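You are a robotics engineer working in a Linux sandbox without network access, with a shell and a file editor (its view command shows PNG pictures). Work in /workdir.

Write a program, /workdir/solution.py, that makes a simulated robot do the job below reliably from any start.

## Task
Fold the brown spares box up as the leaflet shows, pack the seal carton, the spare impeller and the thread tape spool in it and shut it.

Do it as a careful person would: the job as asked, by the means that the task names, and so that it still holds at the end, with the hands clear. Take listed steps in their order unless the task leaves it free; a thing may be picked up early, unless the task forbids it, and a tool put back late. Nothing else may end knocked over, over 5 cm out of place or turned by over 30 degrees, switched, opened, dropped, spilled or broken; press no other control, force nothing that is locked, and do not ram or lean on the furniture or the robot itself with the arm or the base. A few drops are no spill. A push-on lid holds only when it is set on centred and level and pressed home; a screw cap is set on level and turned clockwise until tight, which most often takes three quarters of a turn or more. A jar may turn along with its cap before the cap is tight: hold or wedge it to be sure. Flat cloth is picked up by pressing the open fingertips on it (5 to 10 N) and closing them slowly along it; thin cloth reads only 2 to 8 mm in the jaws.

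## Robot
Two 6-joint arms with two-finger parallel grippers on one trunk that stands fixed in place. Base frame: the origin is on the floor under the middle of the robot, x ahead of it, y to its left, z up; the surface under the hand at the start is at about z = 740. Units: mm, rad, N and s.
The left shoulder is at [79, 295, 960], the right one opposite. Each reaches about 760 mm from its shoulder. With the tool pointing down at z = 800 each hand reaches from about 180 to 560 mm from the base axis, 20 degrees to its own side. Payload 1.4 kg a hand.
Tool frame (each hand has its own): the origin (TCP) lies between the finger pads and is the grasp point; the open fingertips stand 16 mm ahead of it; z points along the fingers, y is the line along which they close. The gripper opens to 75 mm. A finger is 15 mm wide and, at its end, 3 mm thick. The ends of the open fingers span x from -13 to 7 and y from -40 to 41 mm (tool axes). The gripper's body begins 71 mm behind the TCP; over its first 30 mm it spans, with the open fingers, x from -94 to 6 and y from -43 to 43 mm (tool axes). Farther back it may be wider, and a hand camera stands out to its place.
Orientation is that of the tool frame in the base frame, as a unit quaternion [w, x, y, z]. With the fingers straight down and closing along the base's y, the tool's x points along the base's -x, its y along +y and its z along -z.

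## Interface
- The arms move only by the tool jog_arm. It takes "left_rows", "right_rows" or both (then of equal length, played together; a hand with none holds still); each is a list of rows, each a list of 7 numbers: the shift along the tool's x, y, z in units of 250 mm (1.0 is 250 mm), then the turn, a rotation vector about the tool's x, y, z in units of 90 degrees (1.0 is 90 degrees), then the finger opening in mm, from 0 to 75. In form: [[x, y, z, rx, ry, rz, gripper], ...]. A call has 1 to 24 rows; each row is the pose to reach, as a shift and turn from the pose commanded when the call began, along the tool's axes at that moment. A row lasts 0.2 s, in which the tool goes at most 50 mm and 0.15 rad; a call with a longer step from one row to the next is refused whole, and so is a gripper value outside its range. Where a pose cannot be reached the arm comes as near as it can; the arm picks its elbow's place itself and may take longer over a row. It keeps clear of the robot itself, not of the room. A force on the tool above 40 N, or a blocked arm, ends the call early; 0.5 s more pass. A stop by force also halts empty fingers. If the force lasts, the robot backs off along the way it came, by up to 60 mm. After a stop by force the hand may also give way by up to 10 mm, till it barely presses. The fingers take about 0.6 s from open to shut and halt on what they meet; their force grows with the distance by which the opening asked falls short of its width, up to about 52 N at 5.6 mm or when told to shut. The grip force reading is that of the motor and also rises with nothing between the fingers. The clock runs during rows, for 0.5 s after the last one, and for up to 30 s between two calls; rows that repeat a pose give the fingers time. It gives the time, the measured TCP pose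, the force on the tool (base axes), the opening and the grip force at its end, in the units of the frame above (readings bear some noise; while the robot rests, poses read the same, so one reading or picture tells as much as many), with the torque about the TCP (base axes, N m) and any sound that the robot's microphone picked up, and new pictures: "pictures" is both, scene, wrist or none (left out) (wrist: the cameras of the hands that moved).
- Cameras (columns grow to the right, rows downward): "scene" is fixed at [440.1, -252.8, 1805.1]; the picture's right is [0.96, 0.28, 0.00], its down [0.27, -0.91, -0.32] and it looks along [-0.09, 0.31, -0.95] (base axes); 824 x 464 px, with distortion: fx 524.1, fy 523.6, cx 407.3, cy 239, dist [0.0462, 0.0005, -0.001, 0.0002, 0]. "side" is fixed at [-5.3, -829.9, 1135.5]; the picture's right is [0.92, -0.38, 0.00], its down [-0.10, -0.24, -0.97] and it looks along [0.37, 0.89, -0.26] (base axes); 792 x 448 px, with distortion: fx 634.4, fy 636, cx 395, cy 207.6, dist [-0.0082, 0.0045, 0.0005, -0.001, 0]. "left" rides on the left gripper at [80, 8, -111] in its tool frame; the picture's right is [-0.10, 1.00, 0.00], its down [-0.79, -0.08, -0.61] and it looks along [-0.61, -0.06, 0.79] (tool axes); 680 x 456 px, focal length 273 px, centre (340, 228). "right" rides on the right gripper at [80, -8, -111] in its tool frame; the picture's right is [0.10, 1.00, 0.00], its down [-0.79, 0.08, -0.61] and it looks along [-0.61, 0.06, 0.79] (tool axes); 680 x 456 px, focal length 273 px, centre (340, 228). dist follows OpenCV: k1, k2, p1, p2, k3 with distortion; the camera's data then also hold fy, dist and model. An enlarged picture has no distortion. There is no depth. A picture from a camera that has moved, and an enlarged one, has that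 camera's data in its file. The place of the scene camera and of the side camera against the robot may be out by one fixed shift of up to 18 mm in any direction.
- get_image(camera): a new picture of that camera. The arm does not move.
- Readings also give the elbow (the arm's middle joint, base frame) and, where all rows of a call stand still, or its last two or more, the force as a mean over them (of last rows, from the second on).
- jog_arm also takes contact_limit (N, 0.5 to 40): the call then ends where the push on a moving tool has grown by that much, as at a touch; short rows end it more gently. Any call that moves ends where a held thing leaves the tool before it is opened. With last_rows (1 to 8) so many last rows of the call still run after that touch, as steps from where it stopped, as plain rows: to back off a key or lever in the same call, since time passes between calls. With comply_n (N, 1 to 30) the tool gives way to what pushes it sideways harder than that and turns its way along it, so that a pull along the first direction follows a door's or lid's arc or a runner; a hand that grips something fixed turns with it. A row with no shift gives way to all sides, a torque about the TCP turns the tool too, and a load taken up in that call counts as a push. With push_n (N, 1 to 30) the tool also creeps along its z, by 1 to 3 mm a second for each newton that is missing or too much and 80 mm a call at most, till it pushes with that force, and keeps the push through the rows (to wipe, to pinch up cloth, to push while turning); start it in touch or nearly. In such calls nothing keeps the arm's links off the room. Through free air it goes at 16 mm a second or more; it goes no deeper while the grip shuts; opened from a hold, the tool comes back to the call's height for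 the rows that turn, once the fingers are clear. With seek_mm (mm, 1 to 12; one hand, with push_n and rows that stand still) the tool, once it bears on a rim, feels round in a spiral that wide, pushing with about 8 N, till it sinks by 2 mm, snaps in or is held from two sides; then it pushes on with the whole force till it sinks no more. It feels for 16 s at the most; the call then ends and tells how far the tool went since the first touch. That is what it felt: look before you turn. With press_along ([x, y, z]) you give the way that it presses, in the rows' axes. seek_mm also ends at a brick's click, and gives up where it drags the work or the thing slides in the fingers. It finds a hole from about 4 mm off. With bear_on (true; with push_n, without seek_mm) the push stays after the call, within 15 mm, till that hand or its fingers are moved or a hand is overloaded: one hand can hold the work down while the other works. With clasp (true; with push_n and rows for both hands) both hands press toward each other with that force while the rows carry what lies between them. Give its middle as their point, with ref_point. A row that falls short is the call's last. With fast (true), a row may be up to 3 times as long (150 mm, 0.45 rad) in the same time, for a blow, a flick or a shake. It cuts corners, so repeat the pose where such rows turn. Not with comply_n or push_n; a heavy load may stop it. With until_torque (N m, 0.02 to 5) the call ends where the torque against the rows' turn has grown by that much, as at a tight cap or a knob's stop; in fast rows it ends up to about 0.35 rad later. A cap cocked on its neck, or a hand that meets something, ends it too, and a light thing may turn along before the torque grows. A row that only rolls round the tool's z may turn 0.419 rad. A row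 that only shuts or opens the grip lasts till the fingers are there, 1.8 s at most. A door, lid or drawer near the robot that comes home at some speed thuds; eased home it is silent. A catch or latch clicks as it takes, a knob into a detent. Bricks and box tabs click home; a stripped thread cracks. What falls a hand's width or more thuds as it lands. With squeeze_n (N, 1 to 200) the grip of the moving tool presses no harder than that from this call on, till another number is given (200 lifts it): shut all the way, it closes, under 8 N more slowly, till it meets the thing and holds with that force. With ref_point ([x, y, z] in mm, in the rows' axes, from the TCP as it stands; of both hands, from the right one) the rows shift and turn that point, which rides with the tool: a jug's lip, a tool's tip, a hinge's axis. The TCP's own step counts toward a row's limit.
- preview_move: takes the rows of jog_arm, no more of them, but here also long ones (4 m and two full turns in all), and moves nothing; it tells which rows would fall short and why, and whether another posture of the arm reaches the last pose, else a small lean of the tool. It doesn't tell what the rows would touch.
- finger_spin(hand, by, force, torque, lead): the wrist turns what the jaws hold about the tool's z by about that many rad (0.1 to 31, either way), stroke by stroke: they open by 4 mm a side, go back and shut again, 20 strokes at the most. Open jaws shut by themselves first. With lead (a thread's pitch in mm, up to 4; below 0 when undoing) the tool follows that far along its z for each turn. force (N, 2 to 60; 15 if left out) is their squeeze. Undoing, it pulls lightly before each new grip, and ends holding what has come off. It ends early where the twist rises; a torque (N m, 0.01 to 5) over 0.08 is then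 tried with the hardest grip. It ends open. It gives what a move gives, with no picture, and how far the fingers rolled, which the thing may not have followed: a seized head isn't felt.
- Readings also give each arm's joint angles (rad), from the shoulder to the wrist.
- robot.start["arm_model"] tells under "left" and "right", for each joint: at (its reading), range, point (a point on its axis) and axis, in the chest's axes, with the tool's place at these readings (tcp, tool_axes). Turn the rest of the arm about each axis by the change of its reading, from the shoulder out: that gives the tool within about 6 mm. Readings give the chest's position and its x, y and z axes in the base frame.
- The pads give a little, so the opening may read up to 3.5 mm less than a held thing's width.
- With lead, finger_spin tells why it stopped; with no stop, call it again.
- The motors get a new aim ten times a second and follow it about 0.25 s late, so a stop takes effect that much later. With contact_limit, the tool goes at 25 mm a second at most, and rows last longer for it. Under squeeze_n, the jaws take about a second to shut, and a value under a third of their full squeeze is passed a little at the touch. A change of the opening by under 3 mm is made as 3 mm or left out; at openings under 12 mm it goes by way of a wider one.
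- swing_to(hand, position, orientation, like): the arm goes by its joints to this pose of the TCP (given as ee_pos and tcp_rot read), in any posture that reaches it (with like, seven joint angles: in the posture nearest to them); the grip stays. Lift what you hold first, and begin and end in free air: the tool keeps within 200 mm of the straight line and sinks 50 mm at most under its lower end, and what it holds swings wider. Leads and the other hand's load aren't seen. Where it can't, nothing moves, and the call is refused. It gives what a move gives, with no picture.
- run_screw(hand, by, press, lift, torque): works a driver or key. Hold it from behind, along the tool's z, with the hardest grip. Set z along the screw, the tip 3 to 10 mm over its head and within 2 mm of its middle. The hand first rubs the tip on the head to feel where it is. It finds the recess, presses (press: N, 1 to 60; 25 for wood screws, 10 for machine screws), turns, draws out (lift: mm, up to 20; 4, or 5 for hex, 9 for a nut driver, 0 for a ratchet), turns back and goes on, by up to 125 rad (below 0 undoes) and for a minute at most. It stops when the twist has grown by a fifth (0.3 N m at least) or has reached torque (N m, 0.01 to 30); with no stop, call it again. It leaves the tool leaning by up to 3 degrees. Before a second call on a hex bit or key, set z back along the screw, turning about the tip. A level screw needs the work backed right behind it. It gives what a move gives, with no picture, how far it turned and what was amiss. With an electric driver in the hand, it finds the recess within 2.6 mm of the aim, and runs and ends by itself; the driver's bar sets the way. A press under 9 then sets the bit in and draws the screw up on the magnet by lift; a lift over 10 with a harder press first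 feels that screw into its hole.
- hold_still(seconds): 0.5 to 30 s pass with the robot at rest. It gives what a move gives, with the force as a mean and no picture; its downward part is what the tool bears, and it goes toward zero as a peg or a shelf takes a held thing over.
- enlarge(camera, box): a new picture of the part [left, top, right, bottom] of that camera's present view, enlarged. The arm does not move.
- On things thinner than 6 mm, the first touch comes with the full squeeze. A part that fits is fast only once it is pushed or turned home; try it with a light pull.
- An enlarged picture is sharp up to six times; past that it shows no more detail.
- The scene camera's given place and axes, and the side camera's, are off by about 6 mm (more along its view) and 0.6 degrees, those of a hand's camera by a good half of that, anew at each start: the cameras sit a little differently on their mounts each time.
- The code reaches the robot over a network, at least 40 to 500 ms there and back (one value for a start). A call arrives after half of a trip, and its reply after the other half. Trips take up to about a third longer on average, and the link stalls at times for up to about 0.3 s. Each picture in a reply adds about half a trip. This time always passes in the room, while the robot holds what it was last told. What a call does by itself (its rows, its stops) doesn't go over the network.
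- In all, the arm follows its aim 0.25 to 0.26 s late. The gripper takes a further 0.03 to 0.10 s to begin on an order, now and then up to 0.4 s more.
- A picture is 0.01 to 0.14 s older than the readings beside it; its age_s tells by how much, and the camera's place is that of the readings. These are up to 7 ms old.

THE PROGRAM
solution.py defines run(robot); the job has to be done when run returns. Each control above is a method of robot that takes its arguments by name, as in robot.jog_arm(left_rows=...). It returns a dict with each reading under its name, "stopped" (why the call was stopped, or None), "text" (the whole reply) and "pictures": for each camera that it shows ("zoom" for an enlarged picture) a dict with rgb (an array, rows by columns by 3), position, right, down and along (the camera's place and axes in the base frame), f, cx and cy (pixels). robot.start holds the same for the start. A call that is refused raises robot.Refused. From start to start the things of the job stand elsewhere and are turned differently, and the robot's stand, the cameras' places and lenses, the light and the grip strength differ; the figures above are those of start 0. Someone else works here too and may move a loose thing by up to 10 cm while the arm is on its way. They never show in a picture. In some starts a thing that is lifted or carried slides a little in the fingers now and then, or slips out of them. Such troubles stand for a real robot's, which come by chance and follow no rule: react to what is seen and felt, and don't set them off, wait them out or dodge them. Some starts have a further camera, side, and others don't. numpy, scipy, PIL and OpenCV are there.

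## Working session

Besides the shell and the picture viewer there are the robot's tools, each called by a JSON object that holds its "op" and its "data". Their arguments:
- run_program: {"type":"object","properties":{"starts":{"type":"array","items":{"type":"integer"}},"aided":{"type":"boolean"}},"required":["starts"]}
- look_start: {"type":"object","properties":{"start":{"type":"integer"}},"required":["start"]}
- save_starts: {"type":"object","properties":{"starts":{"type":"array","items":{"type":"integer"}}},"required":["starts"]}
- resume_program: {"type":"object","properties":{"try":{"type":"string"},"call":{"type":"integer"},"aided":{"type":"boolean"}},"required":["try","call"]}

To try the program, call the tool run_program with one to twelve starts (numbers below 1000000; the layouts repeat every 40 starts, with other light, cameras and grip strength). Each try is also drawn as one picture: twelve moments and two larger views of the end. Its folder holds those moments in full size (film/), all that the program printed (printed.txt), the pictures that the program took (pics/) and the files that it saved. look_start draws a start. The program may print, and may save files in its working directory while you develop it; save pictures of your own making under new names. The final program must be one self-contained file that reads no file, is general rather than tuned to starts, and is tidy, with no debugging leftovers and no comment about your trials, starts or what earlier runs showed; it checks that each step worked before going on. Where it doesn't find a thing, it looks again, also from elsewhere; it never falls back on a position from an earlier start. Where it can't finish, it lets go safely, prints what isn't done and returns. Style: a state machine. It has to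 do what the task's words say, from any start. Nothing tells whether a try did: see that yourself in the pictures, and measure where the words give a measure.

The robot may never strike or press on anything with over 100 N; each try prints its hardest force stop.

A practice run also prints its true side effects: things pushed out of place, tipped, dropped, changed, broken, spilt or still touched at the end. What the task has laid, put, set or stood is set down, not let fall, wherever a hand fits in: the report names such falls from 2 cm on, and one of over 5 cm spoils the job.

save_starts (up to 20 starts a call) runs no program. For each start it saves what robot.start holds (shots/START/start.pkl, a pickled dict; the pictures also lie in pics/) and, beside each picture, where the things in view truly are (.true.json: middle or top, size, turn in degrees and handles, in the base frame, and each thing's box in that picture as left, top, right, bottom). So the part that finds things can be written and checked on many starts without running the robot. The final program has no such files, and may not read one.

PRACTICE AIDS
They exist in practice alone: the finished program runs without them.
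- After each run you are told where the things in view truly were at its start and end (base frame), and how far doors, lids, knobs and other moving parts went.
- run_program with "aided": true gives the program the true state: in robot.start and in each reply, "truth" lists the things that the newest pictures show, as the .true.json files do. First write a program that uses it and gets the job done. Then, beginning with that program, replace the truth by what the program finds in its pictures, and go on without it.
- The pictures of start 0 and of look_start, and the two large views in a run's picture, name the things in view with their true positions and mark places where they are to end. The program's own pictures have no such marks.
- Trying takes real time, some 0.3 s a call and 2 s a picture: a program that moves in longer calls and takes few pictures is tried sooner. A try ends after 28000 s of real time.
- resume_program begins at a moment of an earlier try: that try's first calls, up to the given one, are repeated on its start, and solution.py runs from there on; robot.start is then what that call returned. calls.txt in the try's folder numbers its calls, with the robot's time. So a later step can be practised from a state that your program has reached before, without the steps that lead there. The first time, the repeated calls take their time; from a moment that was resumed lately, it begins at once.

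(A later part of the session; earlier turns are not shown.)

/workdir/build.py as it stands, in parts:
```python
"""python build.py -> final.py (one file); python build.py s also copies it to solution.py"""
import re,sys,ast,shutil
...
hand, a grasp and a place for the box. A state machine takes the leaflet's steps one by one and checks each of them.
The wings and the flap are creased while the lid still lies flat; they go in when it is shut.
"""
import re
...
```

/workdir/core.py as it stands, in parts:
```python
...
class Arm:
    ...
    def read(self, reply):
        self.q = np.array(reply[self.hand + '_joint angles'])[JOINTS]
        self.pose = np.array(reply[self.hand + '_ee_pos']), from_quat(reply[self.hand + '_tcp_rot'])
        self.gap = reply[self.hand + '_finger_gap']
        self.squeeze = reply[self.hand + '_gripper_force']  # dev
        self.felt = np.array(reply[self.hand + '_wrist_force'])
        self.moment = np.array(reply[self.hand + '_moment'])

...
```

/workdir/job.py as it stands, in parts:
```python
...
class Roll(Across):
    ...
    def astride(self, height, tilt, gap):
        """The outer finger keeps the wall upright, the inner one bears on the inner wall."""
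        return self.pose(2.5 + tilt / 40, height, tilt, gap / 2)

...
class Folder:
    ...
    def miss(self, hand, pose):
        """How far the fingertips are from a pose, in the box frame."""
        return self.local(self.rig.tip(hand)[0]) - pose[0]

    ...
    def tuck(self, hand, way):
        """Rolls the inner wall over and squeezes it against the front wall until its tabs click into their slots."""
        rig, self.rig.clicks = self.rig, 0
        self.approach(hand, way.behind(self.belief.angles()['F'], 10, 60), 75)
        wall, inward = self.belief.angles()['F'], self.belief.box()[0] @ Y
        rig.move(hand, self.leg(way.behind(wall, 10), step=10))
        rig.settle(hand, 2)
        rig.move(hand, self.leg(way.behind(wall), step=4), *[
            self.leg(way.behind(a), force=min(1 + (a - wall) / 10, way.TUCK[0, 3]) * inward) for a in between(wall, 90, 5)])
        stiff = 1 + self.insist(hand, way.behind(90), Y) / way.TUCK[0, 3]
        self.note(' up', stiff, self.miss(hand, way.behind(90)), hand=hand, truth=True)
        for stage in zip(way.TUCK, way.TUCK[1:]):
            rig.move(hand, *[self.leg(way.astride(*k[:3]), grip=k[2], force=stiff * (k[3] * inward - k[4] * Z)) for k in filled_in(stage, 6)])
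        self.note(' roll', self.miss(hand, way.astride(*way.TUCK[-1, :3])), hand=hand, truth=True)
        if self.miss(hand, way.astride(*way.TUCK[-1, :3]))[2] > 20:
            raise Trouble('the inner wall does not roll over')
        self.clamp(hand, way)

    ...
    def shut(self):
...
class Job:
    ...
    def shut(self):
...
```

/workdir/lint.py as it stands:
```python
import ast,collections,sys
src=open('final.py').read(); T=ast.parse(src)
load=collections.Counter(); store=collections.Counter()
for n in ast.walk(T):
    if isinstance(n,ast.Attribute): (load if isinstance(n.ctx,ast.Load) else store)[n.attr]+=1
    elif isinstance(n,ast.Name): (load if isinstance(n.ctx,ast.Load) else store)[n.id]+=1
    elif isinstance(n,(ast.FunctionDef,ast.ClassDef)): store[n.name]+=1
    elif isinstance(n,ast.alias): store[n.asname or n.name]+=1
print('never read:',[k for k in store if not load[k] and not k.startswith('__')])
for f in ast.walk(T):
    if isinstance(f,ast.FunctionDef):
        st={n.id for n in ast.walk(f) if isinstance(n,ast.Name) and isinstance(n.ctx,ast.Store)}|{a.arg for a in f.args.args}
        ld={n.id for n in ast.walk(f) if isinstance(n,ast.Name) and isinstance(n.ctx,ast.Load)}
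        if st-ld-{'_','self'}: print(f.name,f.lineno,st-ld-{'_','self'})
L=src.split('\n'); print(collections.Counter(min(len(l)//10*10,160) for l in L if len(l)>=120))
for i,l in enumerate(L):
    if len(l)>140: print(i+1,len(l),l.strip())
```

```bash
cd /workdir && awk '/== FRONT_WALL/{p=1} /== BACK_WALL/{p=0} p' runs/114_start277/log.txt | cut -c1-220; echo ------; awk '/== FRONT_WALL/{p=1} /== BACK_WALL/{p=0} p' runs/113_start290/log.txt | cut -c1-220
```

```text
== FRONT_WALL call 331 t=902 box (380,82,-11)
slide left ('R', 1, 0) [400. 100.] 149.46
 seen {} {} [397, 105] 149.0
plan left ('F', -1, 10, 0) ('hold', 150, 90, 36)
  # 363 stopped in row 3 (left hand): the held thing left the tool; the commanded pose is now the measured one
  # 365 stopped in row 5 (left hand): the held thing left the tool; the commanded pose is now the measured one
 rise {'LF': 89.3, 'B': 1.4, 'F': 87.0, 'I': 13.5, 'RF': 89.3} [397, 102] 149.0 tilt 1 743.0 [ -2.8 -58.6 102.8] F[ 0.1 -3.7  1.2] g2.1/54.2 hold 10.2
 risen {} [397, 102] 149.0 tilt 1 743.0 [ -3.  -57.8 103.2] F[-1.4 -3.3  1.2] g2.1/54.2 hold 10.0
 seen {'F': '47+-0.8', 'I': '18+-1.6'} {'B': -0.0, 'F': 46.8, 'T': 0.2, 'I': 19.1, 'RF': 88.2} [396, 103] 149.0
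  settle [-1.2  0.7 -4.4] -> [5.8 1.1 4. ] 6 calls; trim [-0.4 -9.2 -6.6  1.6  2.7  0. ]
 deep 0 3.87 [-5.1 -5.1  2.4] {'LF': 88.3, 'F': 44.8, 'T': -2.2, 'I': 15.2} [396, 103] 149.0 [  -5.1 -110.    45.7] F[-0.2 -1.   0.2] g2.1/53.7 hold 10.3
 deep 2.14 -3.58 [ 0.5  1.7 -3.4] {'F': 46.4, 'T': 7.4, 'I': 4.4} [395, 103] 149.0 [   0.5 -103.2   40. ] F[0.  0.1 0.4] g2.4/53.8 hold 9.4
 deep -0.18 2.04 [-3.7 -1.7  2.2] {'T': -1.7, 'I': 11.9} [395, 103] 149.0 [  -3.7 -106.5   45.5] F[-0.2 -0.8  0.4] g2.2/53.6 hold 9.1
 deep 0.86 2.1 [-2.3 -0.7  2.6] {'F': 48.4, 'T': -2.7} [395, 103] 149.0 [  -2.3 -105.5   45.9] F[-1.8 -1.5 -0.2] g2.1/53.5 hold 9.4
 top {'F': 12.9, 'T': 70.9, 'I': 38.1} [395, 103] 149.0 [  -3.8 -119.1   22.7] F[-1.4 -0.5  3.9] g2.3/54.2 hold 9.5
 again {'F': 80.0, 'T': 33.0, 'I': 10.2} [395, 103] 149.0 [ -4.  -71.4  63.6] F[ 3.1 -2.9  3.3] g2.1/53.9 hold 10.4
 seen {'F': '41+-1.3', 'T': '46+-3.6', 'I': '12+-3.5'} {'F': 41.9, 'T': 40.4, 'I': 17.4} [395, 103] 149.0
 up 1.0 [ 2.   1.6 -0.5] {'LF': 90.0, 'B': 1.5, 'F': 89.7, 'RF': 89.6} [395, 103] 149.0 tilt 2 743.0 [  2.  -37.7  72.7] F[-2.4 -3.4  0. ] g74.9/0.8 hold 9.5
  # 438 stopped in row 6 (left hand): the held thing left the tool; the commanded pose is now the measured one
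 roll [ -1.9 -37.3   2.5] {'LF': 84.1, 'B': -0.2, 'F': 0.0, 'T': 112.8, 'I': 29.4, 'RF': 88.2} [394, 101] 149.0 [ -1.9 -88.3  12.5] F[ 0.8 -6.   5.1] g35.8/3.2 hold 11.8
  # 447 stopped in row 11 (left hand): the held thing left the tool; the commanded pose is now the measured one
 clamp {'F': 11.4, 'T': 79.6, 'I': 18.5} [391, 96] 149.0 [  -2.5 -101.4   16.6] F[ 0.6 -7.4  1.7] g11.6/4.0 hold 13.6
  # 453 stopped in row 2 (left hand): the held thing left the tool; the commanded pose is now the measured one
 drag 12 -32.0 {'F': -0.2, 'T': 89.0, 'I': 10.7} [389, 94] 149.0 [  -3.3 -105.    12.6] F[-0.8 -7.8 19.1] g2.5/27.2 hold 12.5
 drag 18 -32.0 {} [388, 93] 150.0 [  -5.1 -104.5   13.3] F[ 0.3 -8.4 19.7] g2.8/18.1 hold 13.3
  (look050 left 0.73)
 seen {'F': '24+-1.3', 'T': '55+-4.8', 'I': '21+-4.7'} {'F': 22.9, 'T': 62.3, 'I': 14.4} [388, 93] 150.0
== FRONT_WALL call 478 t=1208 box (389,86,149)
plan left ('F', -1, 10, 0) ('hold', 150, 90, 36)
 up 1.0 [ 1.5  1.9 -2.3] {'B': 7.2, 'F': 34.0, 'lid': 8.5} [387, 92] 150.0 tilt 16 768.0 [  1.5 -37.4  70.9] F[-2.4 -3.2 -1. ] g75.0/0.0 hold 11.2
 roll [ 1.8 -5.7  8.5] {'LF': 85.7, 'B': 8.6, 'F': 59.6, 'T': 16.7, 'I': 83.7, 'lid': -0.0} [387, 94] 150.0 tilt 9 751.0 [  1.8 -56.7  18.5] F[ 2.3 -4.8  7.6] g49.8/51.4 hold 9.9
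 clamp {'B': 7.2} [388, 94] 150.0 tilt 7 750.0 [  2.5 -59.7  15.4] F[ 2.9 -0.7  2.4] g49.8/51.0 hold 9.3
 drag 12 -32.0 {'LF': 86.7, 'B': -0.0, 'F': 67.1, 'T': 26.0, 'I': 69.9} [387, 95] 150.0 [  0.4 -58.3   9.2] F[-2.1 -1.2 20.4] g50.4/14.2 hold 9.2
 drag 18 -32.0 {'F': 64.2, 'T': 24.9, 'I': 72.5} [387, 95] 150.0 [  1.5 -62.2   9.4] F[-2.  -2.  20.8] g49.3/16.4 hold 9.9
  (look053 left 0.00)
 seen {'F': '26+-1.5', 'T': '57+-4.9', 'I': '31+-4.4'} {'F': 27.6, 'T': 40.1, 'I': 48.0} [387, 95] 150.0
== FRONT_WALL call 530 t=1312 box (385,89,149)
plan left ('F', -1, 10, 0) ('hold', 150, 90, 36)
  settle [ 0.5 -1.5  0.6] -> [ 0.5 -1.5  0.6] 0 calls; trim [0. 0. 0. 0. 0. 0.]
 up 1.0 [ 0.8 -1.1 -2.6] {'B': 6.6, 'F': 36.3, 'lid': 7.8} [387, 94] 150.0 tilt 14 765.0 [  0.8 -40.4  70.5] F[-1.3 -5.4 -0.5] g75.0/0.3 hold 10.6
 roll [ 2.2 -3.9  5.9] {'F': 61.6, 'T': 16.5, 'I': 95.9, 'lid': -0.0} [387, 97] 151.0 tilt 7 750.0 [  2.2 -54.9  15.9] F[-2.5 -2.9  7.8] g51.4/53.4 hold 10.5
 clamp {'B': 5.6} [387, 97] 151.0 tilt 6 748.0 [  2.4 -58.4  12.3] F[3.  0.1 1.6] g51.4/52.8 hold 9.3
 drag 12 -32.0 {'B': -0.0, 'F': 65.8, 'T': 21.7, 'I': 88.3} [387, 97] 151.0 [  0.2 -57.9   8.4] F[-1.6 -1.4 20.5] g52.2/15.3 hold 8.8
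 drag 18 -32.0 {'F': 62.6, 'T': 23.6} [386, 97] 151.0 [  0.3 -61.3   9.3] F[-0.7 -3.2 21.4] g52.0/19.0 hold 9.7
  (look056 left 0.00)
 seen {'F': '25+-1.6', 'T': '57+-5.0', 'I': '34+-4.5'} {'F': 27.6, 'T': 33.6, 'I': 56.3} [386, 97] 151.0
== FRONT_WALL call 580 t=1415 box (385,91,150)
plan left ('F', -1, 10, 0) ('hold', 150, 90, 36)
 up 1.22 [ 0.4 -0.2 -0.5] {'B': 7.5, 'F': 51.3, 'lid': 5.3} [386, 97] 151.0 tilt 13 761.0 [  0.4 -39.4  72.6] F[ 1.1 -3.6 -0.1] g74.8/1.5 hold 10.6
 roll [ 0.8 -3.1 -2.3] {'LF': 97.5, 'B': -0.0, 'F': 72.5, 'T': 14.3, 'I': 104.2, 'lid': 0.0, 'R': 89.5, 'RF': 91.2} [386, 98] 151.0 [  0.8 -54.1   7.7] F[-2.2 -1.   2.5] g49.3/52.7 hold 9.2
 clamp {'LF': 88.4, 'F': 69.8, 'RF': 88.4} [386, 98] 151.0 [  1.1 -58.3   6.9] F[-0.2  1.7 -0.7] g49.3/52.8 hold 8.9
 drag 12 -32.0 {'T': 20.2, 'I': 99.4} [386, 98] 151.0 [ -2.6 -57.3  12.6] F[-0.1  0.5 20.4] g50.0/14.8 hold 8.5
 drag 18 -32.0 {'T': 16.9, 'I': 102.6, 'R': 90.5} [386, 98] 151.0 [ -1.5 -55.8  11.5] F[-0.6  0.5 20.3] g49.5/18.4 hold 7.8
  (look059 left 0.78)
 seen {'F': '30+-1.4', 'T': '60+-5.1', 'I': '35+-5.0'} {'F': 32.0, 'T': 32.3, 'I': 61.7} [386, 98] 151.0
== FRONT_WALL call 631 t=1520 box (387,93,150)
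plan left ('F', -1, 10, 0) ('hold', 150, 90, 36)
 up 1.0 [ 2.4  0.4 -1.9] {'B': 2.6, 'F': 85.1, 'R': 87.7} [387, 99] 151.0 tilt 3 745.0 [  2.4 -38.8  71.3] F[-1.3 -4.9  0.5] g75.0/0.0 hold 10.5
 roll [ 3.8  0.8 -3.5] {'LF': 89.4, 'B': -0.0, 'F': 88.0, 'T': 65.4, 'I': 86.0, 'RF': 89.4} [387, 99] 151.0 [  3.8 -50.2   6.5] F[0.4 1.1 1.6] g34.6/1.0 hold 9.9
  # 655 stopped in row 12 (left hand): the held thing left the tool; the commanded pose is now the measured one
 clamp {'F': 89.8, 'T': 69.6, 'I': 107.6} [387, 99] 151.0 tilt 1 742.0 [  4.4 -60.3   5.6] F[ 1.7  1.  -0.5] g11.6/4.1 hold 8.6
 drag 12 -32.0 {'T': 73.0} [386, 99] 151.0 [  2.3 -60.5   9.9] F[-0.1 -0.3 20.8] g8.6/34.3 hold 8.4
  # 674 heard: click, click
 drag 18 -26.0 {'T': 80.3, 'I': 100.1, 'R': 88.7} [386, 99] 151.0 [  0.1 -60.4  16.8] F[ 0.3  0.4 21.3] g9.3/17.3 hold 8.8
 seen {'F': '88+-0.8', 'T': '81+-1.1', 'I': '98+-1.1'} {'B': -1.0, 'RB': 87.0} [386, 99] 151.0
== FRONT_WALL call 682 t=1624 box (388,93,150)
------
== FRONT_WALL call 291 t=746 box (362,58,7)
slide left ('L', 1, 0) [400.  20.] 6.94
 seen {} {} [408, 19] 8.0
plan right ('F', 1, 10, 0) ('hold', 150, 120, 36)
  # 321 stopped in row 3 (right hand): the held thing left the tool; the commanded pose is now the measured one
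 rise {'RF': 89.5, 'B': 1.7, 'F': 88.8, 'I': 11.7, 'LF': 89.5} [408, 20] 8.0 tilt 2 744.0 [  0.  -57.6 101.7] F[-0.2 -2.9  0.7] g2.0/51.8 hold 12.0
 risen {} [408, 20] 8.0 tilt 2 743.0 [ -0.3 -57.8 101.1] F[-1.4 -4.4  0.4] g2.0/52.2 hold 12.5
 seen {'F': '48+-0.9', 'I': '18+-1.7'} {'B': -0.1, 'F': 48.6, 'T': -0.2, 'I': 18.1, 'LF': 88.0} [408, 20] 8.0
 deep 0 -1.59 [-1.9  0.2 -2.2] {'RF': 88.3, 'T': 7.0, 'I': 4.4} [408, 20] 8.0 [  -1.9 -103.5   42.2] F[-0.6 -1.1  0.7] g2.4/51.7 hold 10.6
 deep -1.13 2.32 [-0.9 -3.4  0.4] {'T': -0.1, 'I': 11.9} [408, 20] 8.0 [  -0.9 -107.1   44.8] F[0.6 0.  0.8] g2.4/52.0 hold 12.0
  settle [ 0.3 -2.3  0.1] -> [0.5 2.3 1.1] 6 calls; trim [ 1.5 -6.9 -3.1 -2.  -0.7  0. ]
 deep 0.08 -0.13 [2.3 2.7 2. ] {'F': 52.5, 'T': 0.9, 'I': 5.9} [408, 20] 8.0 [   2.3 -101.    46.4] F[-1.7 -0.2  0. ] g2.4/51.8 hold 11.5
 top {'F': 31.0, 'T': 81.5, 'I': 9.6} [408, 20] 8.0 [   2.6 -113.6   31. ] F[ 0.3 -0.8  6.5] g2.4/51.7 hold 11.9
 again {'RF': 89.6, 'F': 89.7, 'T': 28.7, 'I': 2.5, 'LF': 89.9} [408, 20] 8.0 [  2.1 -65.7  57. ] F[-0.6 -4.   1.4] g2.0/52.2 hold 11.4
 seen {'F': '50+-1.1', 'T': '48+-3.6', 'I': '11+-3.2'} {'F': 51.1, 'T': 46.4, 'I': 11.0, 'LF': 88.0} [408, 20] 8.0
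  settle [-0.2  0.5  2.4] -> [-0.5  0.4 -1.6] 1 calls; trim [ 0.   5.3  2.2 -7.1  0.   0. ]
 up 1.0 [-0.4  0.3 -1.6] {'RF': 91.6, 'B': 2.0, 'F': 90.5, 'LF': 92.2} [408, 20] 8.0 tilt 2 744.0 [ -0.4 -39.   71.6] F[-1.  -4.   0.8] g75.1/0.0 hold 12.0
 roll [ 1.2 -5.9 39.7] {'RF': 87.8, 'B': -2.6, 'F': 72.9, 'T': 22.3, 'I': 94.4, 'lid': 1.8, 'L': 87.5, 'LF': 87.8} [408, 21] 8.0 tilt 1 742.0 [  1.2 -56.9  49.7] F[-2.  -0.8 22.1] g53.0/49.9 hold 9.5
 clamp {'F': 71.4} [408, 21] 8.0 tilt 1 743.0 [  1.3 -59.4  49.6] F[-3.   0.3 16.7] g53.0/51.1 hold 11.5
  # 392 stopped in row 6 (right hand): the force on the tool passed its limit at 40 N (the readings are from after the stop); the commanded pose is now the measured one
While rolling the front wall over the ears: a move was stopped: stopped in row 6 (right hand): the force on the tool passed its limit at 40 N (the readings are from after the stop); the commanded pose is now the measured
== RECOVER call 392 t=955 box (402,21,7)
  (look047 left 0.89)
  (look048 right 0.82)
== FRONT_WALL call 409 t=1002 box (395,31,7)
plan right ('F', 1, 10, 0) ('hold', 150, 210, -15)
 up 1.0 [0.1 1.4 3.1] {'B': 2.4, 'F': 90.4, 'T': 35.7, 'I': 55.6, 'lid': 0.0, 'LF': 90.2} [403, 30] 8.0 tilt 2 744.0 [  0.1 -37.9  76.2] F[-1.7 -4.7  0.6] g75.1/0.1 hold 11.3
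 roll [-1.9 -1.1 -3.6] {'R': 88.6, 'B': -0.0, 'F': 88.0, 'T': 65.6, 'I': 84.7} [403, 31] 8.0 [ -1.9 -52.1   6.4] F[-0.3  1.1  2. ] g35.7/0.6 hold 11.3
 clamp {'B': 1.0, 'F': 89.8, 'T': 69.6, 'I': 108.2} [403, 31] 8.0 tilt 1 743.0 [ -1.7 -63.6   6.5] F[ 0.3  0.8 -1.2] g11.2/4.1 hold 11.9
 drag 12 -32.0 {'B': -0.0, 'T': 75.0, 'I': 105.3, 'L': 88.6} [403, 31] 8.0 [  0.9 -60.9   9.5] F[ 0.8  0.9 17.4] g9.2/9.3 hold 11.7
 drag 18 -32.0 {'T': 76.2, 'I': 104.1} [403, 31] 8.0 [  2.7 -61.6  22.4] F[ 1.   0.6 22.5] g8.8/20.2 hold 11.1
 seen {'F': '87+-1.1', 'T': '80+-7.6', 'I': '98+-8.0'} {} [403, 31] 8.0
 clamp {} [403, 31] 8.0 [ -0.5 -63.8   8.3] F[0.4 0.6 0.5] g11.6/0.0 hold 10.6
 drag 12 -32.0 {'T': 79.4, 'I': 101.0} [403, 31] 8.0 [  2.4 -61.9  10.8] F[ 1.9  1.8 18.6] g9.2/9.4 hold 10.8
 drag 18 -32.0 {'T': 76.8, 'I': 103.6} [403, 31] 8.0 [  1.7 -61.9  21.8] F[ 1.2 -0.2 22.7] g8.8/31.4 hold 11.6
 seen {'F': '87+-1.0', 'T': '81+-7.6', 'I': '98+-8.0'} {} [403, 31] 8.0
== FRONT_WALL call 488 t=1150 box (396,32,8)
plan right ('F', 1, 10, 0) ('hold', 150, 210, -15)
 clamp {} [403, 31] 8.0 [ -1.4 -63.    8.1] F[-0.7 -1.3  0.1] g11.9/0.0 hold 10.9
 drag 12 -32.0 {'T': 78.7, 'I': 101.7} [403, 30] 8.0 [  0.1 -61.7   9.9] F[ 1.8  1.3 18.2] g9.2/7.6 hold 10.7
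 drag 18 -32.0 {'T': 76.6, 'I': 103.7} [403, 30] 8.0 [  0.9 -61.5  22.3] F[ 0.6 -0.8 24. ] g8.8/33.9 hold 11.1
 seen {'F': '87+-1.0', 'T': '81+-7.6', 'I': '98+-8.0'} {} [403, 30] 8.0
== FRONT_WALL call 530 t=1234 box (397,31,7)
plan right ('F', 1, 10, 0) ('hold', 150, 210, -15)
 clamp {} [403, 30] 8.0 [ -2.2 -63.9   8.4] F[-0.1 -0.9  1.1] g11.6/0.0 hold 10.0
 drag 12 -32.0 {'T': 79.8, 'I': 100.6} [403, 30] 8.0 [  0.4 -62.3  10.1] F[ 0.6  0.1 17.1] g9.2/9.7 hold 9.5
 drag 18 -32.0 {'T': 76.8, 'I': 103.6} [403, 30] 8.0 [  0.1 -61.5  19.2] F[ 0.6  1.4 21.9] g8.8/32.1 hold 10.8
 seen {'F': '87+-1.0', 'T': '80+-7.7', 'I': '98+-8.0'} {'T': 75.8} [403, 30] 8.0
== FRONT_WALL call 572 t=1317 box (397,30,7)
plan right ('F', 1, 10, 0) ('hold', 150, 210, -15)
 clamp {} [403, 30] 8.0 [ -3.5 -64.6   7.7] F[-0.4 -0.   0.3] g11.2/0.1 hold 11.5
 drag 12 -32.0 {'T': 79.5, 'I': 100.9} [403, 30] 8.0 [  0.9 -62.4  14.6] F[ 1.8  0.9 18.3] g9.2/13.3 hold 10.8
  # 599 heard: click, click
 seen {'F': '88+-0.7', 'T': '81+-1.1', 'I': '98+-1.1'} {'T': 78.4} [403, 30] 8.0
== FRONT_WALL call 604 t=1384 box (396,29,7)
```

```bash
cd /workdir && cp job.py job_24.py && python - <<'E'
s=open('job.py').read()
a="if self.miss(hand, way.astride(*way.TUCK[-1, :3]))[2] > 20:"
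assert s.count(a)==1
s=s.replace(a,"if np.linalg.norm(self.miss(hand, way.astride(*way.TUCK[-1, :3]))) > 20:")
open('job.py','w').write(s)
b=open('build.py').read()
a="The wings and the flap are creased while the lid still lies flat; they go in when it is shut.\n"
assert a in b
open('build.py','w').write(b.replace(a,''))
E
python build.py s && python lint.py; cat dry.py | head -60
```

```text
2834 lines
never read: ['sides', 'back_ears', 'front_ears', 'front_wall', 'back_wall', 'wings', 'recover', '_']
coloured 986 {'view'}
glares 990 {'view'}
catch 1095 {'outward'}
Counter({120: 48, 130: 2})
"""python dry.py layout [v]: whole job with a fake robot (no vision, no physics)"""
import sys,pickle,json,runpy,os,io,contextlib,glob,time
from jd import *
class Fake:
    class Refused(Exception): pass
    def __init__(s,n):
        s.start=pickle.load(open(f'/workdir/shots/{n}/start.pkl','rb')); s.start['stopped']=None; s.T={}
        for fn in glob.glob(f'/workdir/shots/{n}/pics/*.true.json'): s.T.update({t['name']:t for t in json.load(open(fn))['things']})
        s.k={h:Chain(s.start,h) for h in HANDS}; s.q={h:s.k[h].q0.copy() for h in s.k}; s.cmd={h:s.k[h].links(s.q[h])[:2] for h in s.k}; s.g={h:75 for h in s.k}; s.n=0; s.least=8; s.sq=200
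    def rep(s):
        r=dict(s.start); s.n+=1; r['text']='heard: click, click'
        for h in s.k:
            p,R=s.k[h].links(s.q[h])[:2]; r[h+'_ee_pos']=p; r[h+'_tcp_rot']=np.roll(Rotation.from_matrix(R).as_quat(),1); r[h+'_joint angles']=np.insert(s.q[h],2,0); r[h+'_finger_gap']=s.g[h]
        return r
    def jog_arm(s,**k):
        for h in s.k:
            p0,R0=s.cmd[h]; prev=np.zeros(7)
            for r in k.get(h+'_rows',[]):
                r=np.array(r)
                assert np.linalg.norm(r[:3]-prev[:3])*250<50 and np.linalg.norm(log_rot(exp_rot(r[3:6]*np.pi/2)@exp_rot(prev[3:6]*np.pi/2).T))<.15, ('step',h,r-prev)
                prev=r; s.cmd[h]=p,R=(p0+R0@r[:3]*250,R0@exp_rot(r[3:6]*np.pi/2)); q=s.k[h].solve(p+16*R[:,2],R,-.03)
                if q is None: raise Trouble(f'FAKE reach {h} {p}')
                s.q[h]=q; s.sq=k.get('squeeze_n',getattr(s,'sq',200)) if 1 else 0; s.g[h]=max(r[6],s.least)+12*(s.__dict__['sq']<9.5)
        return s.rep()
    def __getattr__(s,n): return lambda **k: s.rep()
def patch(F,n):
    Rig.glance=Rig.overview=lambda *a:None; Belief.explain=lambda *a:1; Folder.has_card=lambda *a:True; Rig.settle=Scout.sight=lambda *a:None; Rig.touch_down=lambda *a:True; Folder.lower=lambda s,h,w:s.rig.move(h,s.leg(w.pose(60)),s.leg(w.pose(5)))
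    def survey(s):
        r=s.rig; b=F.T['brown spares box']; r.belief.x[Belief.BOX]=[*b['centre'][:2],rad(b['yaw'])]
        v=r.view(F.start['pictures']['scene'],'scene')
        g=r.view(F.start['pictures']['right'],'right'); r.glance=lambda h:g
        for h in HANDS: r.park(h)
        s.map_bench(v); del r.glance; e,L=pickle.load(open('/workdir/state/env.pkl','rb'))[n]; s.bench[:,0]=e,e+620
        for p in s.parts: t=F.T[p.name]; s.put_down(p,np.array([*t['centre'][:2],rad(t['yaw']-90)]))
        for h in HANDS: list(islice(s.box_views(h),1)) or print('no viewpoint',h); r.park(h)
    Scout.survey=survey
    def spot(s,view):
        for p in s.parts:
            if p.spot is not None: p.place=np.zeros(3)
            if p.place is None and hasattr(p,'pulled'): s.put_down(p,p.pulled); del p.pulled
        return s.parts
    Scout.spot_parts=spot
    pick,rel,pull=getattr(Carrier,'_o',None) or (Carrier.pick,Carrier.release,Carrier.pull); Carrier._o=pick,rel,pull
    def p2(s,h,part,take): F.least=np.ptp(part.corners@heading(take.direction+90)); pick(s,h,part,take)
    def r2(s,*a): F.least=8; rel(s,*a)
    def u2(s,part): part.pulled=part.place+80*unit([*(60,-300)-part.place[:2],0]); pull(s,part)
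    Carrier.pick,Carrier.release,Carrier.pull=p2,r2,u2
def one(n,verbose=False):
    F=Fake(n); patch(F,n); f=io.StringIO(); t=time.time(); log=[]
    J,d=start(F,aided=False); J.GOES=8
    def note(*a,**k):
        if a[0]=='plan': log.append(a[2][0].split()[-1][:4]+"."+a[1][0]+str(a[2][2] if len(a[2])>2 else ""))
        if a[0]=='slide': log.append(f'>{"S" if a[2][0]=="hold" else ""}({a[3][0]:.0f},{a[3][1]:.0f},{a[4]%360:.0f})')
        if a[0] in('aside',' pulled'): log.append(a[0].strip().upper())
        print(*a)
    Folder.note=Carrier.note=staticmethod(note); STOP[0]=lambda J:J.state is State.RECOVER
    with contextlib.redirect_stdout(sys.stdout if verbose else f): go(J)
    return f"{n} {' '.join(log)} {[l for l in f.getvalue().splitlines() if l.startswith(('While','Not','no '))]} {F.n}c {time.time()-t:.0f}s"
if __name__=='__main__':
    if 'v' in sys.argv: print(one(int(sys.argv[1]),True))
```

```bash
cd /workdir && sed -n 1,480p core.py
```

```text
import re
from contextlib import suppress
from itertools import product

import cv2
import numpy as np
from scipy.ndimage import map_coordinates
from scipy.spatial import cKDTree
from scipy.spatial.transform import Rotation

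HANDS = ('left', 'right')
BENCH = 740.0
SHELF_FRONT, SHELF_END, SHELF_BOTTOM, SHELF_TOP = 158, 420, 783, 869        # of the robot's trunk
X, Y, Z = np.eye(3)
rad = np.radians
deg = np.degrees  # dev


class Trouble(Exception):
    """A step did not go as planned."""


# ---------------------------------------------------------------- geometry

def unit(v):
    return np.asarray(v, float) / np.linalg.norm(v)


def turn(axis, angle):
    """Rotation about a unit axis by an angle in radians."""
    x, y, z = axis
    c, s = np.cos(angle), np.sin(angle)
    k = 1 - c
    return np.array([[c + x * x * k, x * y * k - z * s, x * z * k + y * s],
                     [y * x * k + z * s, c + y * y * k, y * z * k - x * s],
                     [z * x * k - y * s, z * y * k + x * s, c + z * z * k]])


def exp_rot(v):
    angle = np.linalg.norm(v)
    return turn(v / angle, angle) if angle > 1e-12 else np.eye(3)


def log_rot(R):
    return cv2.Rodrigues(R)[0].ravel() if np.trace(R) < 2.999 else np.array(
        [R[2, 1] - R[1, 2], R[0, 2] - R[2, 0], R[1, 0] - R[0, 1]]) / 2


def from_quat(q):
    return Rotation.from_quat([*q[1:], q[0]]).as_matrix()


def upright(camera_side, lean=0.0):
    """Fingers down, the hand camera toward camera_side, the hand leaning that way by lean degrees."""
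    x = unit(camera_side)
    return turn(np.cross(Z, x), rad(lean)) @ np.array([x, np.cross(x, Z), -Z]).T


def fill(outline, step):
    """Points that cover a polygon and its edges."""
    P = np.array(outline, 'f4')
    grid = np.mgrid[P[:, 0].min():P[:, 0].max():step, P[:, 1].min():P[:, 1].max():step].reshape(2, -1).T
    inside = [p for p in grid if cv2.pointPolygonTest(P, (float(p[0]), float(p[1])), False) > 0]
    rim = [a + (b - a) * t for a, b in zip(P, np.roll(P, -1, 0))
           for t in np.linspace(0, 1, int(np.linalg.norm(b - a) / step) + 2)[1:]]
    return np.array(inside + rim, float)


def shell(low, high, step=10):
    """Points on the faces of a cuboid."""
    axes = [np.linspace(a, b, int((b - a) / step) + 2) for a, b in zip(low, high)]
    grid = np.stack(np.meshgrid(*axes), -1).reshape(-1, 3)
    return grid[((grid == low) | (grid == high)).any(1)]


def outline_of(points, step=None):
    """The points that stand out when seen from above; with a step, the outermost one of each strip."""
    if step is None:
        return points[cv2.convexHull(points[:, :2].astype('f4'), returnPoints=False).ravel()]
    strips = [(points[points[:, 1 - k] // step == strip], k) for k in (0, 1) for strip in np.unique(points[:, 1 - k] // step)]
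    return np.array([strip[end(strip[:, k])] for strip, k in strips for end in (np.argmin, np.argmax)])


# ---------------------------------------------------------------- the box
# Box frame: u to the right, v toward the lid, w up from the bench under the middle of the base.

def both_halves(half):
    return half + [(-u, v) for u, v in half[::-1]]


def flipped(outline, su, sv=1):
    return [(su * u, sv * v) for u, v in outline]


SIDE = [(86.5, -63), (141.2, -63), (141.2, 63), (86.5, 63)]
EAR = [(89.5, 63), (139, 63), (139, 103), (129, 122.5), (89.5, 122.5)]
WING = [(82, 127.5), (92, 129.8), (99.2, 134.8), (110.3, 146.7), (128, 178.3), (128, 218.4), (82, 236.4)]
PANELS = {  # name: parent, a point of the crease, direction away from the crease, outline when flat
    'base': (None, (0, 66.5), (0, -1), both_halves([(86.5, -66.5), (86.5, 66.5)])),
    'R': ('base', (86.5, 0), (1, 0), SIDE),
    'L': ('base', (-86.5, 0), (-1, 0), flipped(SIDE, -1)),
    'RB': ('R', (115, 63), (0, 1), EAR),
    'RF': ('R', (115, -63), (0, -1), flipped(EAR, 1, -1)),
    'LB': ('L', (-115, 63), (0, 1), flipped(EAR, -1)),
    'LF': ('L', (-115, -63), (0, -1), flipped(EAR, -1, -1)),
    'F': ('base', (0, -66.5), (0, -1), both_halves([(86.5, -66.5), (86.5, -121.5)])),
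    'T': ('F', (0, -121.5), (0, -1), both_halves([(84, -121.5), (82, -128.4)])),
    'I': ('T', (0, -128.4), (0, -1),
          both_halves([(82.5, -128.4), (80, -181), (66, -181), (66, -184), (29, -184), (29, -181)])),
    'B': ('base', (0, 66.5), (0, 1), both_halves([(86, 66.5), (86, 121.6)])),
    'lid': ('B', (0, 121.6), (0, 1), both_halves([(82, 121.6), (82, 244.5)])),
    'flap': ('lid', (0, 244.5), (0, 1), both_halves([(75.8, 244.5), (64.3, 290.6)])),
    'RW': ('lid', (82, 198), (1, 0), WING),
    'LW': ('lid', (-82, 198), (-1, 0), flipped(WING, -1)),
}
NAMES = list(PANELS)
CARD = 3.0


def panel_poses(angles):
    """Rotation and shift of every panel in the box frame for crease angles in degrees; the base's angle tips the box."""
    poses = {}
    for name, (parent, point, out, _) in PANELS.items():
        R = turn((out[1], -out[0], 0), rad(angles.get(name, 0)))
        point = np.array([*point, CARD / 2])
        R0, t0 = poses.get(parent, (np.eye(3), np.zeros(3)))
        poses[name] = R0 @ R, R0 @ (point - R @ point) + t0
    return poses


def rim_samples(outline, step=5):
    """Points along an outline with their outward normals."""
    P = np.array(outline, float)
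    Q = np.roll(P, -1, 0)
    sense = np.sign(np.sum(P[:, 0] * Q[:, 1] - P[:, 1] * Q[:, 0]))
    rows = []
    for a, b in zip(P, Q):
        length = np.linalg.norm(b - a)
        d = (b - a) / length
        if length > 6:
            rows += [[*(a + d * t), sense * d[1], -sense * d[0]]
                     for t in np.linspace(3, length - 3, int(length / step) + 1)]
    return rows


def panel_map():
    """Which panel covers each millimetre of the flat blank."""
    labels = np.zeros((600, 600), 'u1')
    for i, name in enumerate(NAMES):
        cv2.fillPoly(labels, [np.round((np.array(PANELS[name][3]) + 300) * 8).astype('i4')], i + 1, shift=3)
    return labels


RIM = np.array([[i, *row] for i, name in enumerate(NAMES) for row in rim_samples(PANELS[name][3])])
FACES = {name: np.insert(fill(PANELS[name][3], 5), 2, CARD / 2, axis=1) for name in NAMES}
LABELS = panel_map()


def panel_points(angles, names=NAMES):
    return np.vstack([FACES[name] @ R.T + t for name, (R, t) in panel_poses(angles).items() if name in names])


def first_hit(poses, eye, rays):
    """Index of the first panel that each ray meets, or -1; all in the box frame."""
    depth, which = np.full(len(rays), np.inf), np.full(len(rays), -1)
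    for i, (R, t) in enumerate(poses.values()):
        e, d = R.T @ (eye - t), rays @ R
        ends = np.clip((np.array([[0], [CARD]]) - e[2]) / (d[:, 2] + 1e-12), 0, 6)
        s = np.linspace(*ends, 7)
        cell = np.clip(e[:2] + s[..., None] * d[:, :2] + 300.5, 0, 599).astype(int)
        s = np.where((LABELS[cell[..., 1], cell[..., 0]] == i + 1) & (ends[0] != ends[1]), s, np.inf).min(0)
        which[s < depth], depth = i, np.minimum(s, depth)
    return which


# ---------------------------------------------------------------- the arms

TIP = 16.0                                                    # the fingertips ahead of the TCP
STIFFNESS = np.array([80, 80, 80, 10, 10, 10.])               # N m / rad
FRICTION = np.array([4.3, 10.4, 7.9, 7.4, 7, 6.7]) * 1e-3     # rad that a moving joint trails
BACKLASH = np.array([2.5, 0.8, 0, 0, 0, 0]) * 1e-3            # rad that a link trails its motor
FLEX = np.array([1.2, 1.8, 0.8, 4, 4, 4]) * 1e-3              # rad / N m between motor and link
JOINTS = [0, 1, 3, 4, 5, 6]
LINKS = (34, 36, 30, 38)                                      # radii of the links from the wrist to the upper arm
KEPT_CLEAR = (44, 72, 68, 66)                                 # and what the robot keeps clear round them

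FINGER = fill([(6, 16), (-5, 16), (-47, -27), (-67, -39), (-95, -47), (-95, -54), (6, -54)], 6)
FINGER_THICKNESS = np.interp(-FINGER[:, 1], [-16, 10, 53], [2, 7, 23])
HAND_BODY = np.vstack([
    shell([-95, -42, -85], [8, 42, -54], 14), shell([75, -22, -133], [103, 22, -103], 14),
    shell([-20, -8, -128], [75, 8, -114], 16),
    [(-43 + 30 * np.cos(a), 30 * np.sin(a), z) for a in np.arange(0, 6.2, .52) for z in range(-150, -84, 16)]])
BALL = np.array([[np.sqrt(1 - z * z) * np.cos(2.4 * i), np.sqrt(1 - z * z) * np.sin(2.4 * i), z]
                 for i, z in enumerate(np.linspace(-.96, .96, 24))])


def other(hand):
    return HANDS[hand == 'left']


def hand_points(gap):
    """The hand's surface in the tool frame."""
    fingers = [np.c_[FINGER[:, 0], side * (gap / 2 + k * FINGER_THICKNESS), FINGER[:, 1]]
               for side in (-1, 1) for k in (0, 1)]
    return np.vstack(fingers + [HAND_BODY])


def trunk_distance(points):
    """How far points lie from the robot's trunk and its shelf."""
    x, z = points[..., 0], points[..., 2]
    shelf = np.hypot(np.maximum(x - SHELF_FRONT, 0), z - np.clip(z, SHELF_BOTTOM, SHELF_TOP))
    return np.minimum(shelf, np.where(z < SHELF_BOTTOM + 5, x - 70, 99))


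class Chain:
    """Kinematics of one arm."""

    def __init__(self, start, hand):
        model, chest = start['arm_model'][hand], np.array(start['chest position'])
        self.q0 = np.array(model['at'])[JOINTS]
        self.low, self.high = np.array(model['range'])[JOINTS].T
        self.points = np.array(model['point'])[JOINTS] + chest
        self.axes = [unit(a) for a in np.array(model['axis'])[JOINTS]]
        self.p0 = np.array(model['tcp']) + chest
        self.R0 = Rotation.from_matrix(np.array(model['tool_axes']).T).as_matrix()
        p, _, points, axes = self.links(np.array([0, 0, 0, 0, np.pi / 2, 0]))      # the arm stretched straight up
        self.foot, self.sign = points[0], np.sign(axes[0, 2])
        self.shoulder, self.upper, self.fore = np.diff(points[:4, 2] + 1j * points[:4, 0])
        self.wrist_length = points[4, 2] - points[3, 2]
        self.hand_length = np.array([p[0] - points[5, 0], 0, p[2] + TIP - points[4, 2]])

    def links(self, q):
        """The TCP's place and orientation, and the joints' places and axes."""
        R, t, points, axes = np.eye(3), np.zeros(3), [], []
        for point, axis, angle in zip(self.points, self.axes, q - self.q0):
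            points.append(R @ point + t)
            axes.append(R @ axis)
            R = R @ turn(axis, angle)
            t = points[-1] - R @ point
        return R @ self.p0 + t, R @ self.R0, np.array(points), np.array(axes)

    def tip(self, q):
        p, R = self.links(q)[:2]
        return p + TIP * R[:, 2], R

    def inverse(self, tip, R, offsets=0):
        """Joint angles that put the fingertips there, and how far they stay from their limits; takes stacks, too."""
        x, z = R[..., 0], R[..., 2]
        wrist = tip - R @ self.hand_length - self.foot
        heading = np.arctan2(wrist[..., 1], wrist[..., 0])
        ahead = np.stack([np.cos(heading), np.sin(heading), 0 * heading], -1)
        normal = np.cross(Z, ahead)
        pitch = np.arctan2((z * ahead).sum(-1), z[..., 2]) % (2 * np.pi)
        fifth = np.cross(normal, z)
        roll = np.arctan2((x * np.cross(z, fifth)).sum(-1), (x * fifth).sum(-1))
        end = wrist[..., 2] + 1j * (wrist * ahead).sum(-1) - self.shoulder - self.wrist_length * np.exp(1j * pitch)
        upper, fore = abs(self.upper), abs(self.fore)
        cosine = (abs(end) ** 2 - upper ** 2 - fore ** 2) / (2 * upper * fore)
        elbow = np.arccos(np.clip(cosine, -1, 1)) - np.angle(self.fore / self.upper)
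        lift = np.angle(end / (self.upper + self.fore * np.exp(1j * elbow)))
        side = np.arcsin(np.clip((z * normal).sum(-1), -1, 1))
        q = np.stack([self.sign * heading, lift, elbow, pitch - lift - elbow,
                      np.pi / 2 - self.sign * side, self.sign * roll], -1)
        room = np.minimum(q - offsets - self.low, self.high - q + offsets) * [1.5, 1.5, 1.5, 1.5, 1.5, 2.5]
        return q, np.minimum(room.min(-1), 2 * (0.995 - abs(cosine)))

    def solve(self, tip, R, margin=0.0, offsets=0):
        q, room = self.inverse(tip, R, offsets)
        return q if room > margin else None

    def torques(self, q, force, at):
        """Joint torques of gravity, and those that make the point `at` push with `force`."""
        p, R, points, axes = self.links(q)
        centres = np.vstack([(points[1:5] + points[2:6]) / 2, p + R @ [-30, 0, -100]])
        weights = 9.81 * np.array([1.4, 1.0, .45, .4, .9])
        gravity = [0] + [-np.cross(axes[j], weights[j - 1:] @ (centres[j - 1:] - points[j]))[2] for j in range(1, 6)]
        return np.array(gravity) / 1000, np.cross(axes, at - points) @ force / 1000

    def surface(self, q, gap, radii=LINKS[:3]):
        """Points on the hand and on the links behind it."""
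        p, R, points, _ = self.links(q)
        out = [hand_points(gap) @ R.T + p]
        for a, b, radius in zip(points[::-1], points[-2::-1], radii):
            out += [a + (b - a) * t + radius * BALL for t in np.linspace(0, 1, int(np.linalg.norm(b - a) / 30) + 2)]
        return np.vstack(out)

    def room_to_upper_arm(self, q):
        """How far the hand stays from its own arm's foot and upper link."""
        p, R, points, _ = self.links(q)
        spine = np.vstack([points[0], np.linspace(points[1], points[2], 14)])
        return np.linalg.norm((HAND_BODY @ R.T + p)[:, None] - spine, axis=2).min() - LINKS[3]


class Arm:
    """What one arm was last told and what it reads."""

    def __init__(self, start, hand):
        self.hand, self.chain = hand, Chain(start, hand)
        self.sense = np.zeros(6)        # the way in which each joint last moved
        self.trim = np.zeros(6)         # what it was found to stay short of its command, beyond its friction
        self.eased = 1                  # the share of the force asked for that its joints bear
        self.load = None                # points on the part that it carries, in the tool frame
        self.read(start)
        self.rest()

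    def read(self, reply):
        self.q = np.array(reply[self.hand + '_joint angles'])[JOINTS]
        self.pose = np.array(reply[self.hand + '_ee_pos']), from_quat(reply[self.hand + '_tcp_rot'])
        self.gap = reply[self.hand + '_finger_gap']
        self.squeeze = reply[self.hand + '_gripper_force']  # dev
        self.felt = np.array(reply[self.hand + '_wrist_force'])
        self.moment = np.array(reply[self.hand + '_moment'])

    def rest(self):
        """The command is about the pose that was read, as at the start and after a stop."""
        self.command, self.exact, self.grip = self.pose, False, self.gap if self.load is None else 0
        self.aim, self.force = None, np.zeros(3)

    def bend(self, q, force, at):
        """What the links turn beyond their motors, and what the motors give way to the force."""
        gravity, load = self.chain.torques(q, force, at)
        return FLEX * (gravity - [0, 8, -5, -1, 0, 0] - load) - BACKLASH * self.sense, load / STIFFNESS


# ---------------------------------------------------------------- pictures

class View:
    """One picture with its camera's data."""

    BY_SHELF = 2    # in the map of what is hidden; all else that hides is 1

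    def __init__(self, picture, camera):
        self.camera, self.rgb = camera, picture['rgb']
        axes = np.array([picture['right'], picture['down'], picture['along']], float)
        self.axes, self.place = Rotation.from_matrix(axes).as_matrix(), np.array(picture['position'], float)
        self.focal = np.array([picture['f'], picture.get('fy', picture['f'])])
        self.centre = np.array([picture['cx'], picture['cy']]) - 0.5
        self.lens = picture.get('dist')
        smooth = cv2.GaussianBlur(self.rgb.astype('f4'), (0, 0), 0.8)
        smooth *= self.white_balance(smooth)
        self.brown = smooth[..., 0] - smooth[..., 2]
        tint = np.log(smooth + 6)
        self.red, self.light, self.blue = tint[..., 0] - tint[..., 1], tint[..., 1], tint[..., 2] - tint[..., 1]
        self.card = np.where(self.red < .45, np.clip((self.red - self.blue - .26) / .08, -1, 1), -1)
        self.hidden = np.zeros(self.rgb.shape[:2], 'u1')

    def white_balance(self, rgb):
        """The gains that make the gripper, or in the scene picture the trunk's shelf, as grey as they are."""
        height, width = rgb.shape[:2]
        grey = rgb[int(.78 * height):int(.95 * height), int(.35 * width):int(.65 * width)].reshape(-1, 3)
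        if self.camera not in HANDS:
            shelf = np.mgrid[0:130:4, -300:300:4, SHELF_TOP:SHELF_TOP + 1].reshape(3, -1).T
            u, v = self.pixels(shelf, self.place, self.axes).astype(int).T
            shown = (u >= 0) & (u < width) & (v >= 0) & (v < height)
            grey = rgb[v[shown], u[shown]]
        return np.median((grey[:, 1:2] + 1) / (grey + 1), 0) * (1.01, 1, 1.015) if len(grey) > 100 else 1

    def pixels(self, points, place, axes):
        d = (points - place) @ axes.T
        ab = d[..., :2] / np.maximum(d[..., 2:], 1)
        if self.lens is not None:
            k, r2, a, b = self.lens, (ab ** 2).sum(-1, keepdims=True), ab[..., :1], ab[..., 1:]
            ab = ab * (1 + k[0] * r2 + k[1] * r2 * r2) + np.concatenate(
                [2 * k[2] * a * b + k[3] * (r2 + 2 * a * a), k[2] * (r2 + 2 * b * b) + 2 * k[3] * a * b], -1)
        return ab * self.focal + self.centre

    def hide(self, points, place, axes, radius):
        """Marks what balls about these points cover."""
        depth = (points - place) @ axes[2]
        near = depth > 20
        for (u, v), d in zip(self.pixels(points[near], place, axes).clip(-9e3, 9e3), depth[near]):
            cv2.circle(self.hidden, (int(u), int(v)), int(self.focal[0] * radius / d) + 2, 1, -1)

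    def hide_hull(self, points, place, axes):
        hull = cv2.convexHull(self.pixels(points, place, axes).clip(-3e3, 3e3).astype('i4'))
        cv2.fillConvexPoly(self.hidden, hull, 1)
        cv2.polylines(self.hidden, [hull], True, 1, 12)

    def hide_shelf(self, place, axes):
        """Marks what the shelf of the robot's trunk covers."""
        pixels = np.moveaxis(np.indices(self.hidden.shape)[::-1], 0, -1)
        for height in (SHELF_BOTTOM, SHELF_TOP):
            if place[2] > height:
                spots = self.on_plane(pixels, height, place, axes)
                self.hidden[(spots[..., 0] < SHELF_FRONT) & (abs(spots[..., 1]) < SHELF_END)] = self.BY_SHELF

    def on_plane(self, pixels, height, place, axes):
        """Where the rays through these pixels meet a level plane."""
        ab = (np.asarray(pixels, float) - self.centre) / self.focal
        if self.lens is not None:
            bulge = self.lens[0] * (ab ** 2).sum(-1, keepdims=True)
            ab = ab / (1 + bulge / (1 + 2 * bulge))
        rays = ab @ axes[:2] + axes[2]
        return place + rays * (height - place[2]) / np.minimum(rays[..., 2:], -1e-3)

    def match(self, evidence, inside, outside, near, reach, steps, place, axes):
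        """The x, y and yaw within reach of `near` at which points inside and outside a thing best suit the evidence."""
        evidence = np.pad(np.where(self.hidden, 0, evidence), 1)
        points, signs = np.vstack([inside, outside]), np.r_[np.ones(len(inside)), -np.ones(len(outside))]
        for step in steps:
            grid = np.meshgrid(*[np.arange(-r, r + 1, step) for r in reach[:2]], 0)
            shifts = np.stack(grid, -1).reshape(-1, 1, 3) + [*near[:2], BENCH]
            yaws, scores = near[2] + np.arange(-reach[2], reach[2] + 1e-3, step / 150), []
            for yaw in yaws:
                pixels = self.pixels(points @ turn(Z, yaw).T + shifts, place, axes)
                u, v = np.clip(pixels + 1.5, 0, np.array(evidence.shape[::-1]) - 1).astype(int).T
                scores.append(signs @ evidence[v, u] / len(signs))
            i, j = np.unravel_index(np.argmax(scores), np.shape(scores))
            near, reach = np.array([*shifts[j, 0, :2], yaws[i]]), (step, step, step / 150)
        return near

    def seek(self, pixels, normals, reach):
        """How far along each normal the card ends, and how sharply."""
        steps = np.arange(-reach - 2, reach + 3)
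        where = (pixels[:, None] + steps[None, :, None] * normals[:, None]).transpose(2, 0, 1)[::-1]
        along = (normals * [1, -1]).T[:, :, None]
        brown = np.mean([map_coordinates(self.brown, where + k * along, order=1, mode='nearest') for k in (-4, -2, 0, 2, 4)], 0)
        fall = brown[:, :-2] - brown[:, 2:]
        fall[map_coordinates(self.hidden, where, order=0, mode='nearest')[:, 1:-1] > 0] = 0
        beyond = np.mean([map_coordinates(self.card, where + k * normals.T[::-1, :, None], order=1, mode='nearest') for k in (3, 5, 7)], 0)
        steps = steps[1:-1]
        best = (fall * np.interp(beyond[:, 1:-1], [0, .9], [1, .2]) * np.exp(-.35 * (steps / reach) ** 2))[:, 1:-1].argmax(1) + 1
        a, b, c = (fall[np.arange(len(fall)), best + k] for k in (-1, 0, 1))
        return steps[best] + np.clip(.5 * (a - c) / np.minimum(a - 2 * b + c, -1e-6), -.5, .5), b

    def card_ends(self, pixels, steps):
        """Whether the tint is that of card one step before each pixel and is not one step beyond."""
        before, beyond = (map_coordinates(self.card, (pixels + k * steps).T[::-1], order=1, mode='nearest') for k in (-1, 1))
        return (before > .3) & (beyond < -.3)

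    def finger_apex(self, near):
        """The end of the dark finger that is expected at this pixel, or None."""
        x, y = int(near[0]) - 25, int(near[1]) - 20
        patch = cv2.GaussianBlur(self.rgb[y:y + 60, x:x + 50].astype('f4'), (0, 0), .6)
        patch = cv2.resize(patch, None, fx=4, fy=4, interpolation=cv2.INTER_CUBIC).max(2)
        dark, bright = np.percentile(patch[-40:], 15), np.percentile(patch[:60], 30)
        mask = cv2.morphologyEx((patch < (dark + bright) / 2).astype('u1'), cv2.MORPH_OPEN, np.ones((7, 7)))
        count, labels, stats, _ = cv2.connectedComponentsWithStats(mask)
        if count < 2 or bright < 1.5 * dark:
            return None
        rows, columns = np.nonzero(labels == 1 + np.argmax(stats[1:, 4]))
        top = rows.min()
        if top < 6:
            return None
        return np.array([x + (columns[rows < top + 8].mean() + .5) / 4 - 1, y + (top + .5) / 4 - 1])


class Belief:
    """A Kalman filter for the joints' offsets, the cameras' mounts, the box's place and its creases' angles."""

    OFFSET = {'left': slice(0, 6), 'right': slice(6, 12)}
    PLAY = {'left': slice(12, 18), 'right': slice(18, 24)}
    MOUNT = {'left': slice(24, 30), 'right': slice(30, 36), 'scene': slice(36, 42)}
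    BOX = slice(42, 45)
    CREASE = {name: 45 + i for i, name in enumerate(NAMES)}
    AT_FIRST = np.r_[rad([1.2, 1.2, 1.2, 2.2, 2, 2.2] * 2), [1e-4] * 12, [3, 3, 4.5, .007, .007, .007] * 2,
                     12, 12, 14, [.011] * 3, 300, 300, 3, [.1] * 15]
    SLACK = np.r_[[.008] * 12, [0] * 12, [1.5, 1.5, 1.5, .004, .004, .004] * 3, 4, 4, .015, 0, [2] * 14]    # for doubt in the model
    CREEP = np.r_[[0] * 46, [.5] * 14]
    APEXES = np.array([[5.7, -39.55, 16.5], [5.7, 39.55, 16.5]])

    def __init__(self):
        self.x, self.P = np.zeros(len(self.AT_FIRST)), np.diag(self.AT_FIRST ** 2)

    def forget(self):
        self.renew(slice(None), 0, self.AT_FIRST)

    def doubt_calibration(self):
        self.P = self.P + np.diag(self.AT_FIRST * (np.arange(len(self.x)) < self.BOX.start) / 2) ** 2

    def renew(self, index, value, spread):
        """Forgets what was known about some entries."""
        self.x[index] = value
        self.P[index, :] = 0
        self.P[:, index] = 0
        index = np.arange(len(self.x))[index]
        self.P[index, index] = np.square(spread)

    def expect(self, spread=8, **angles):
        for name, angle in angles.items():
```

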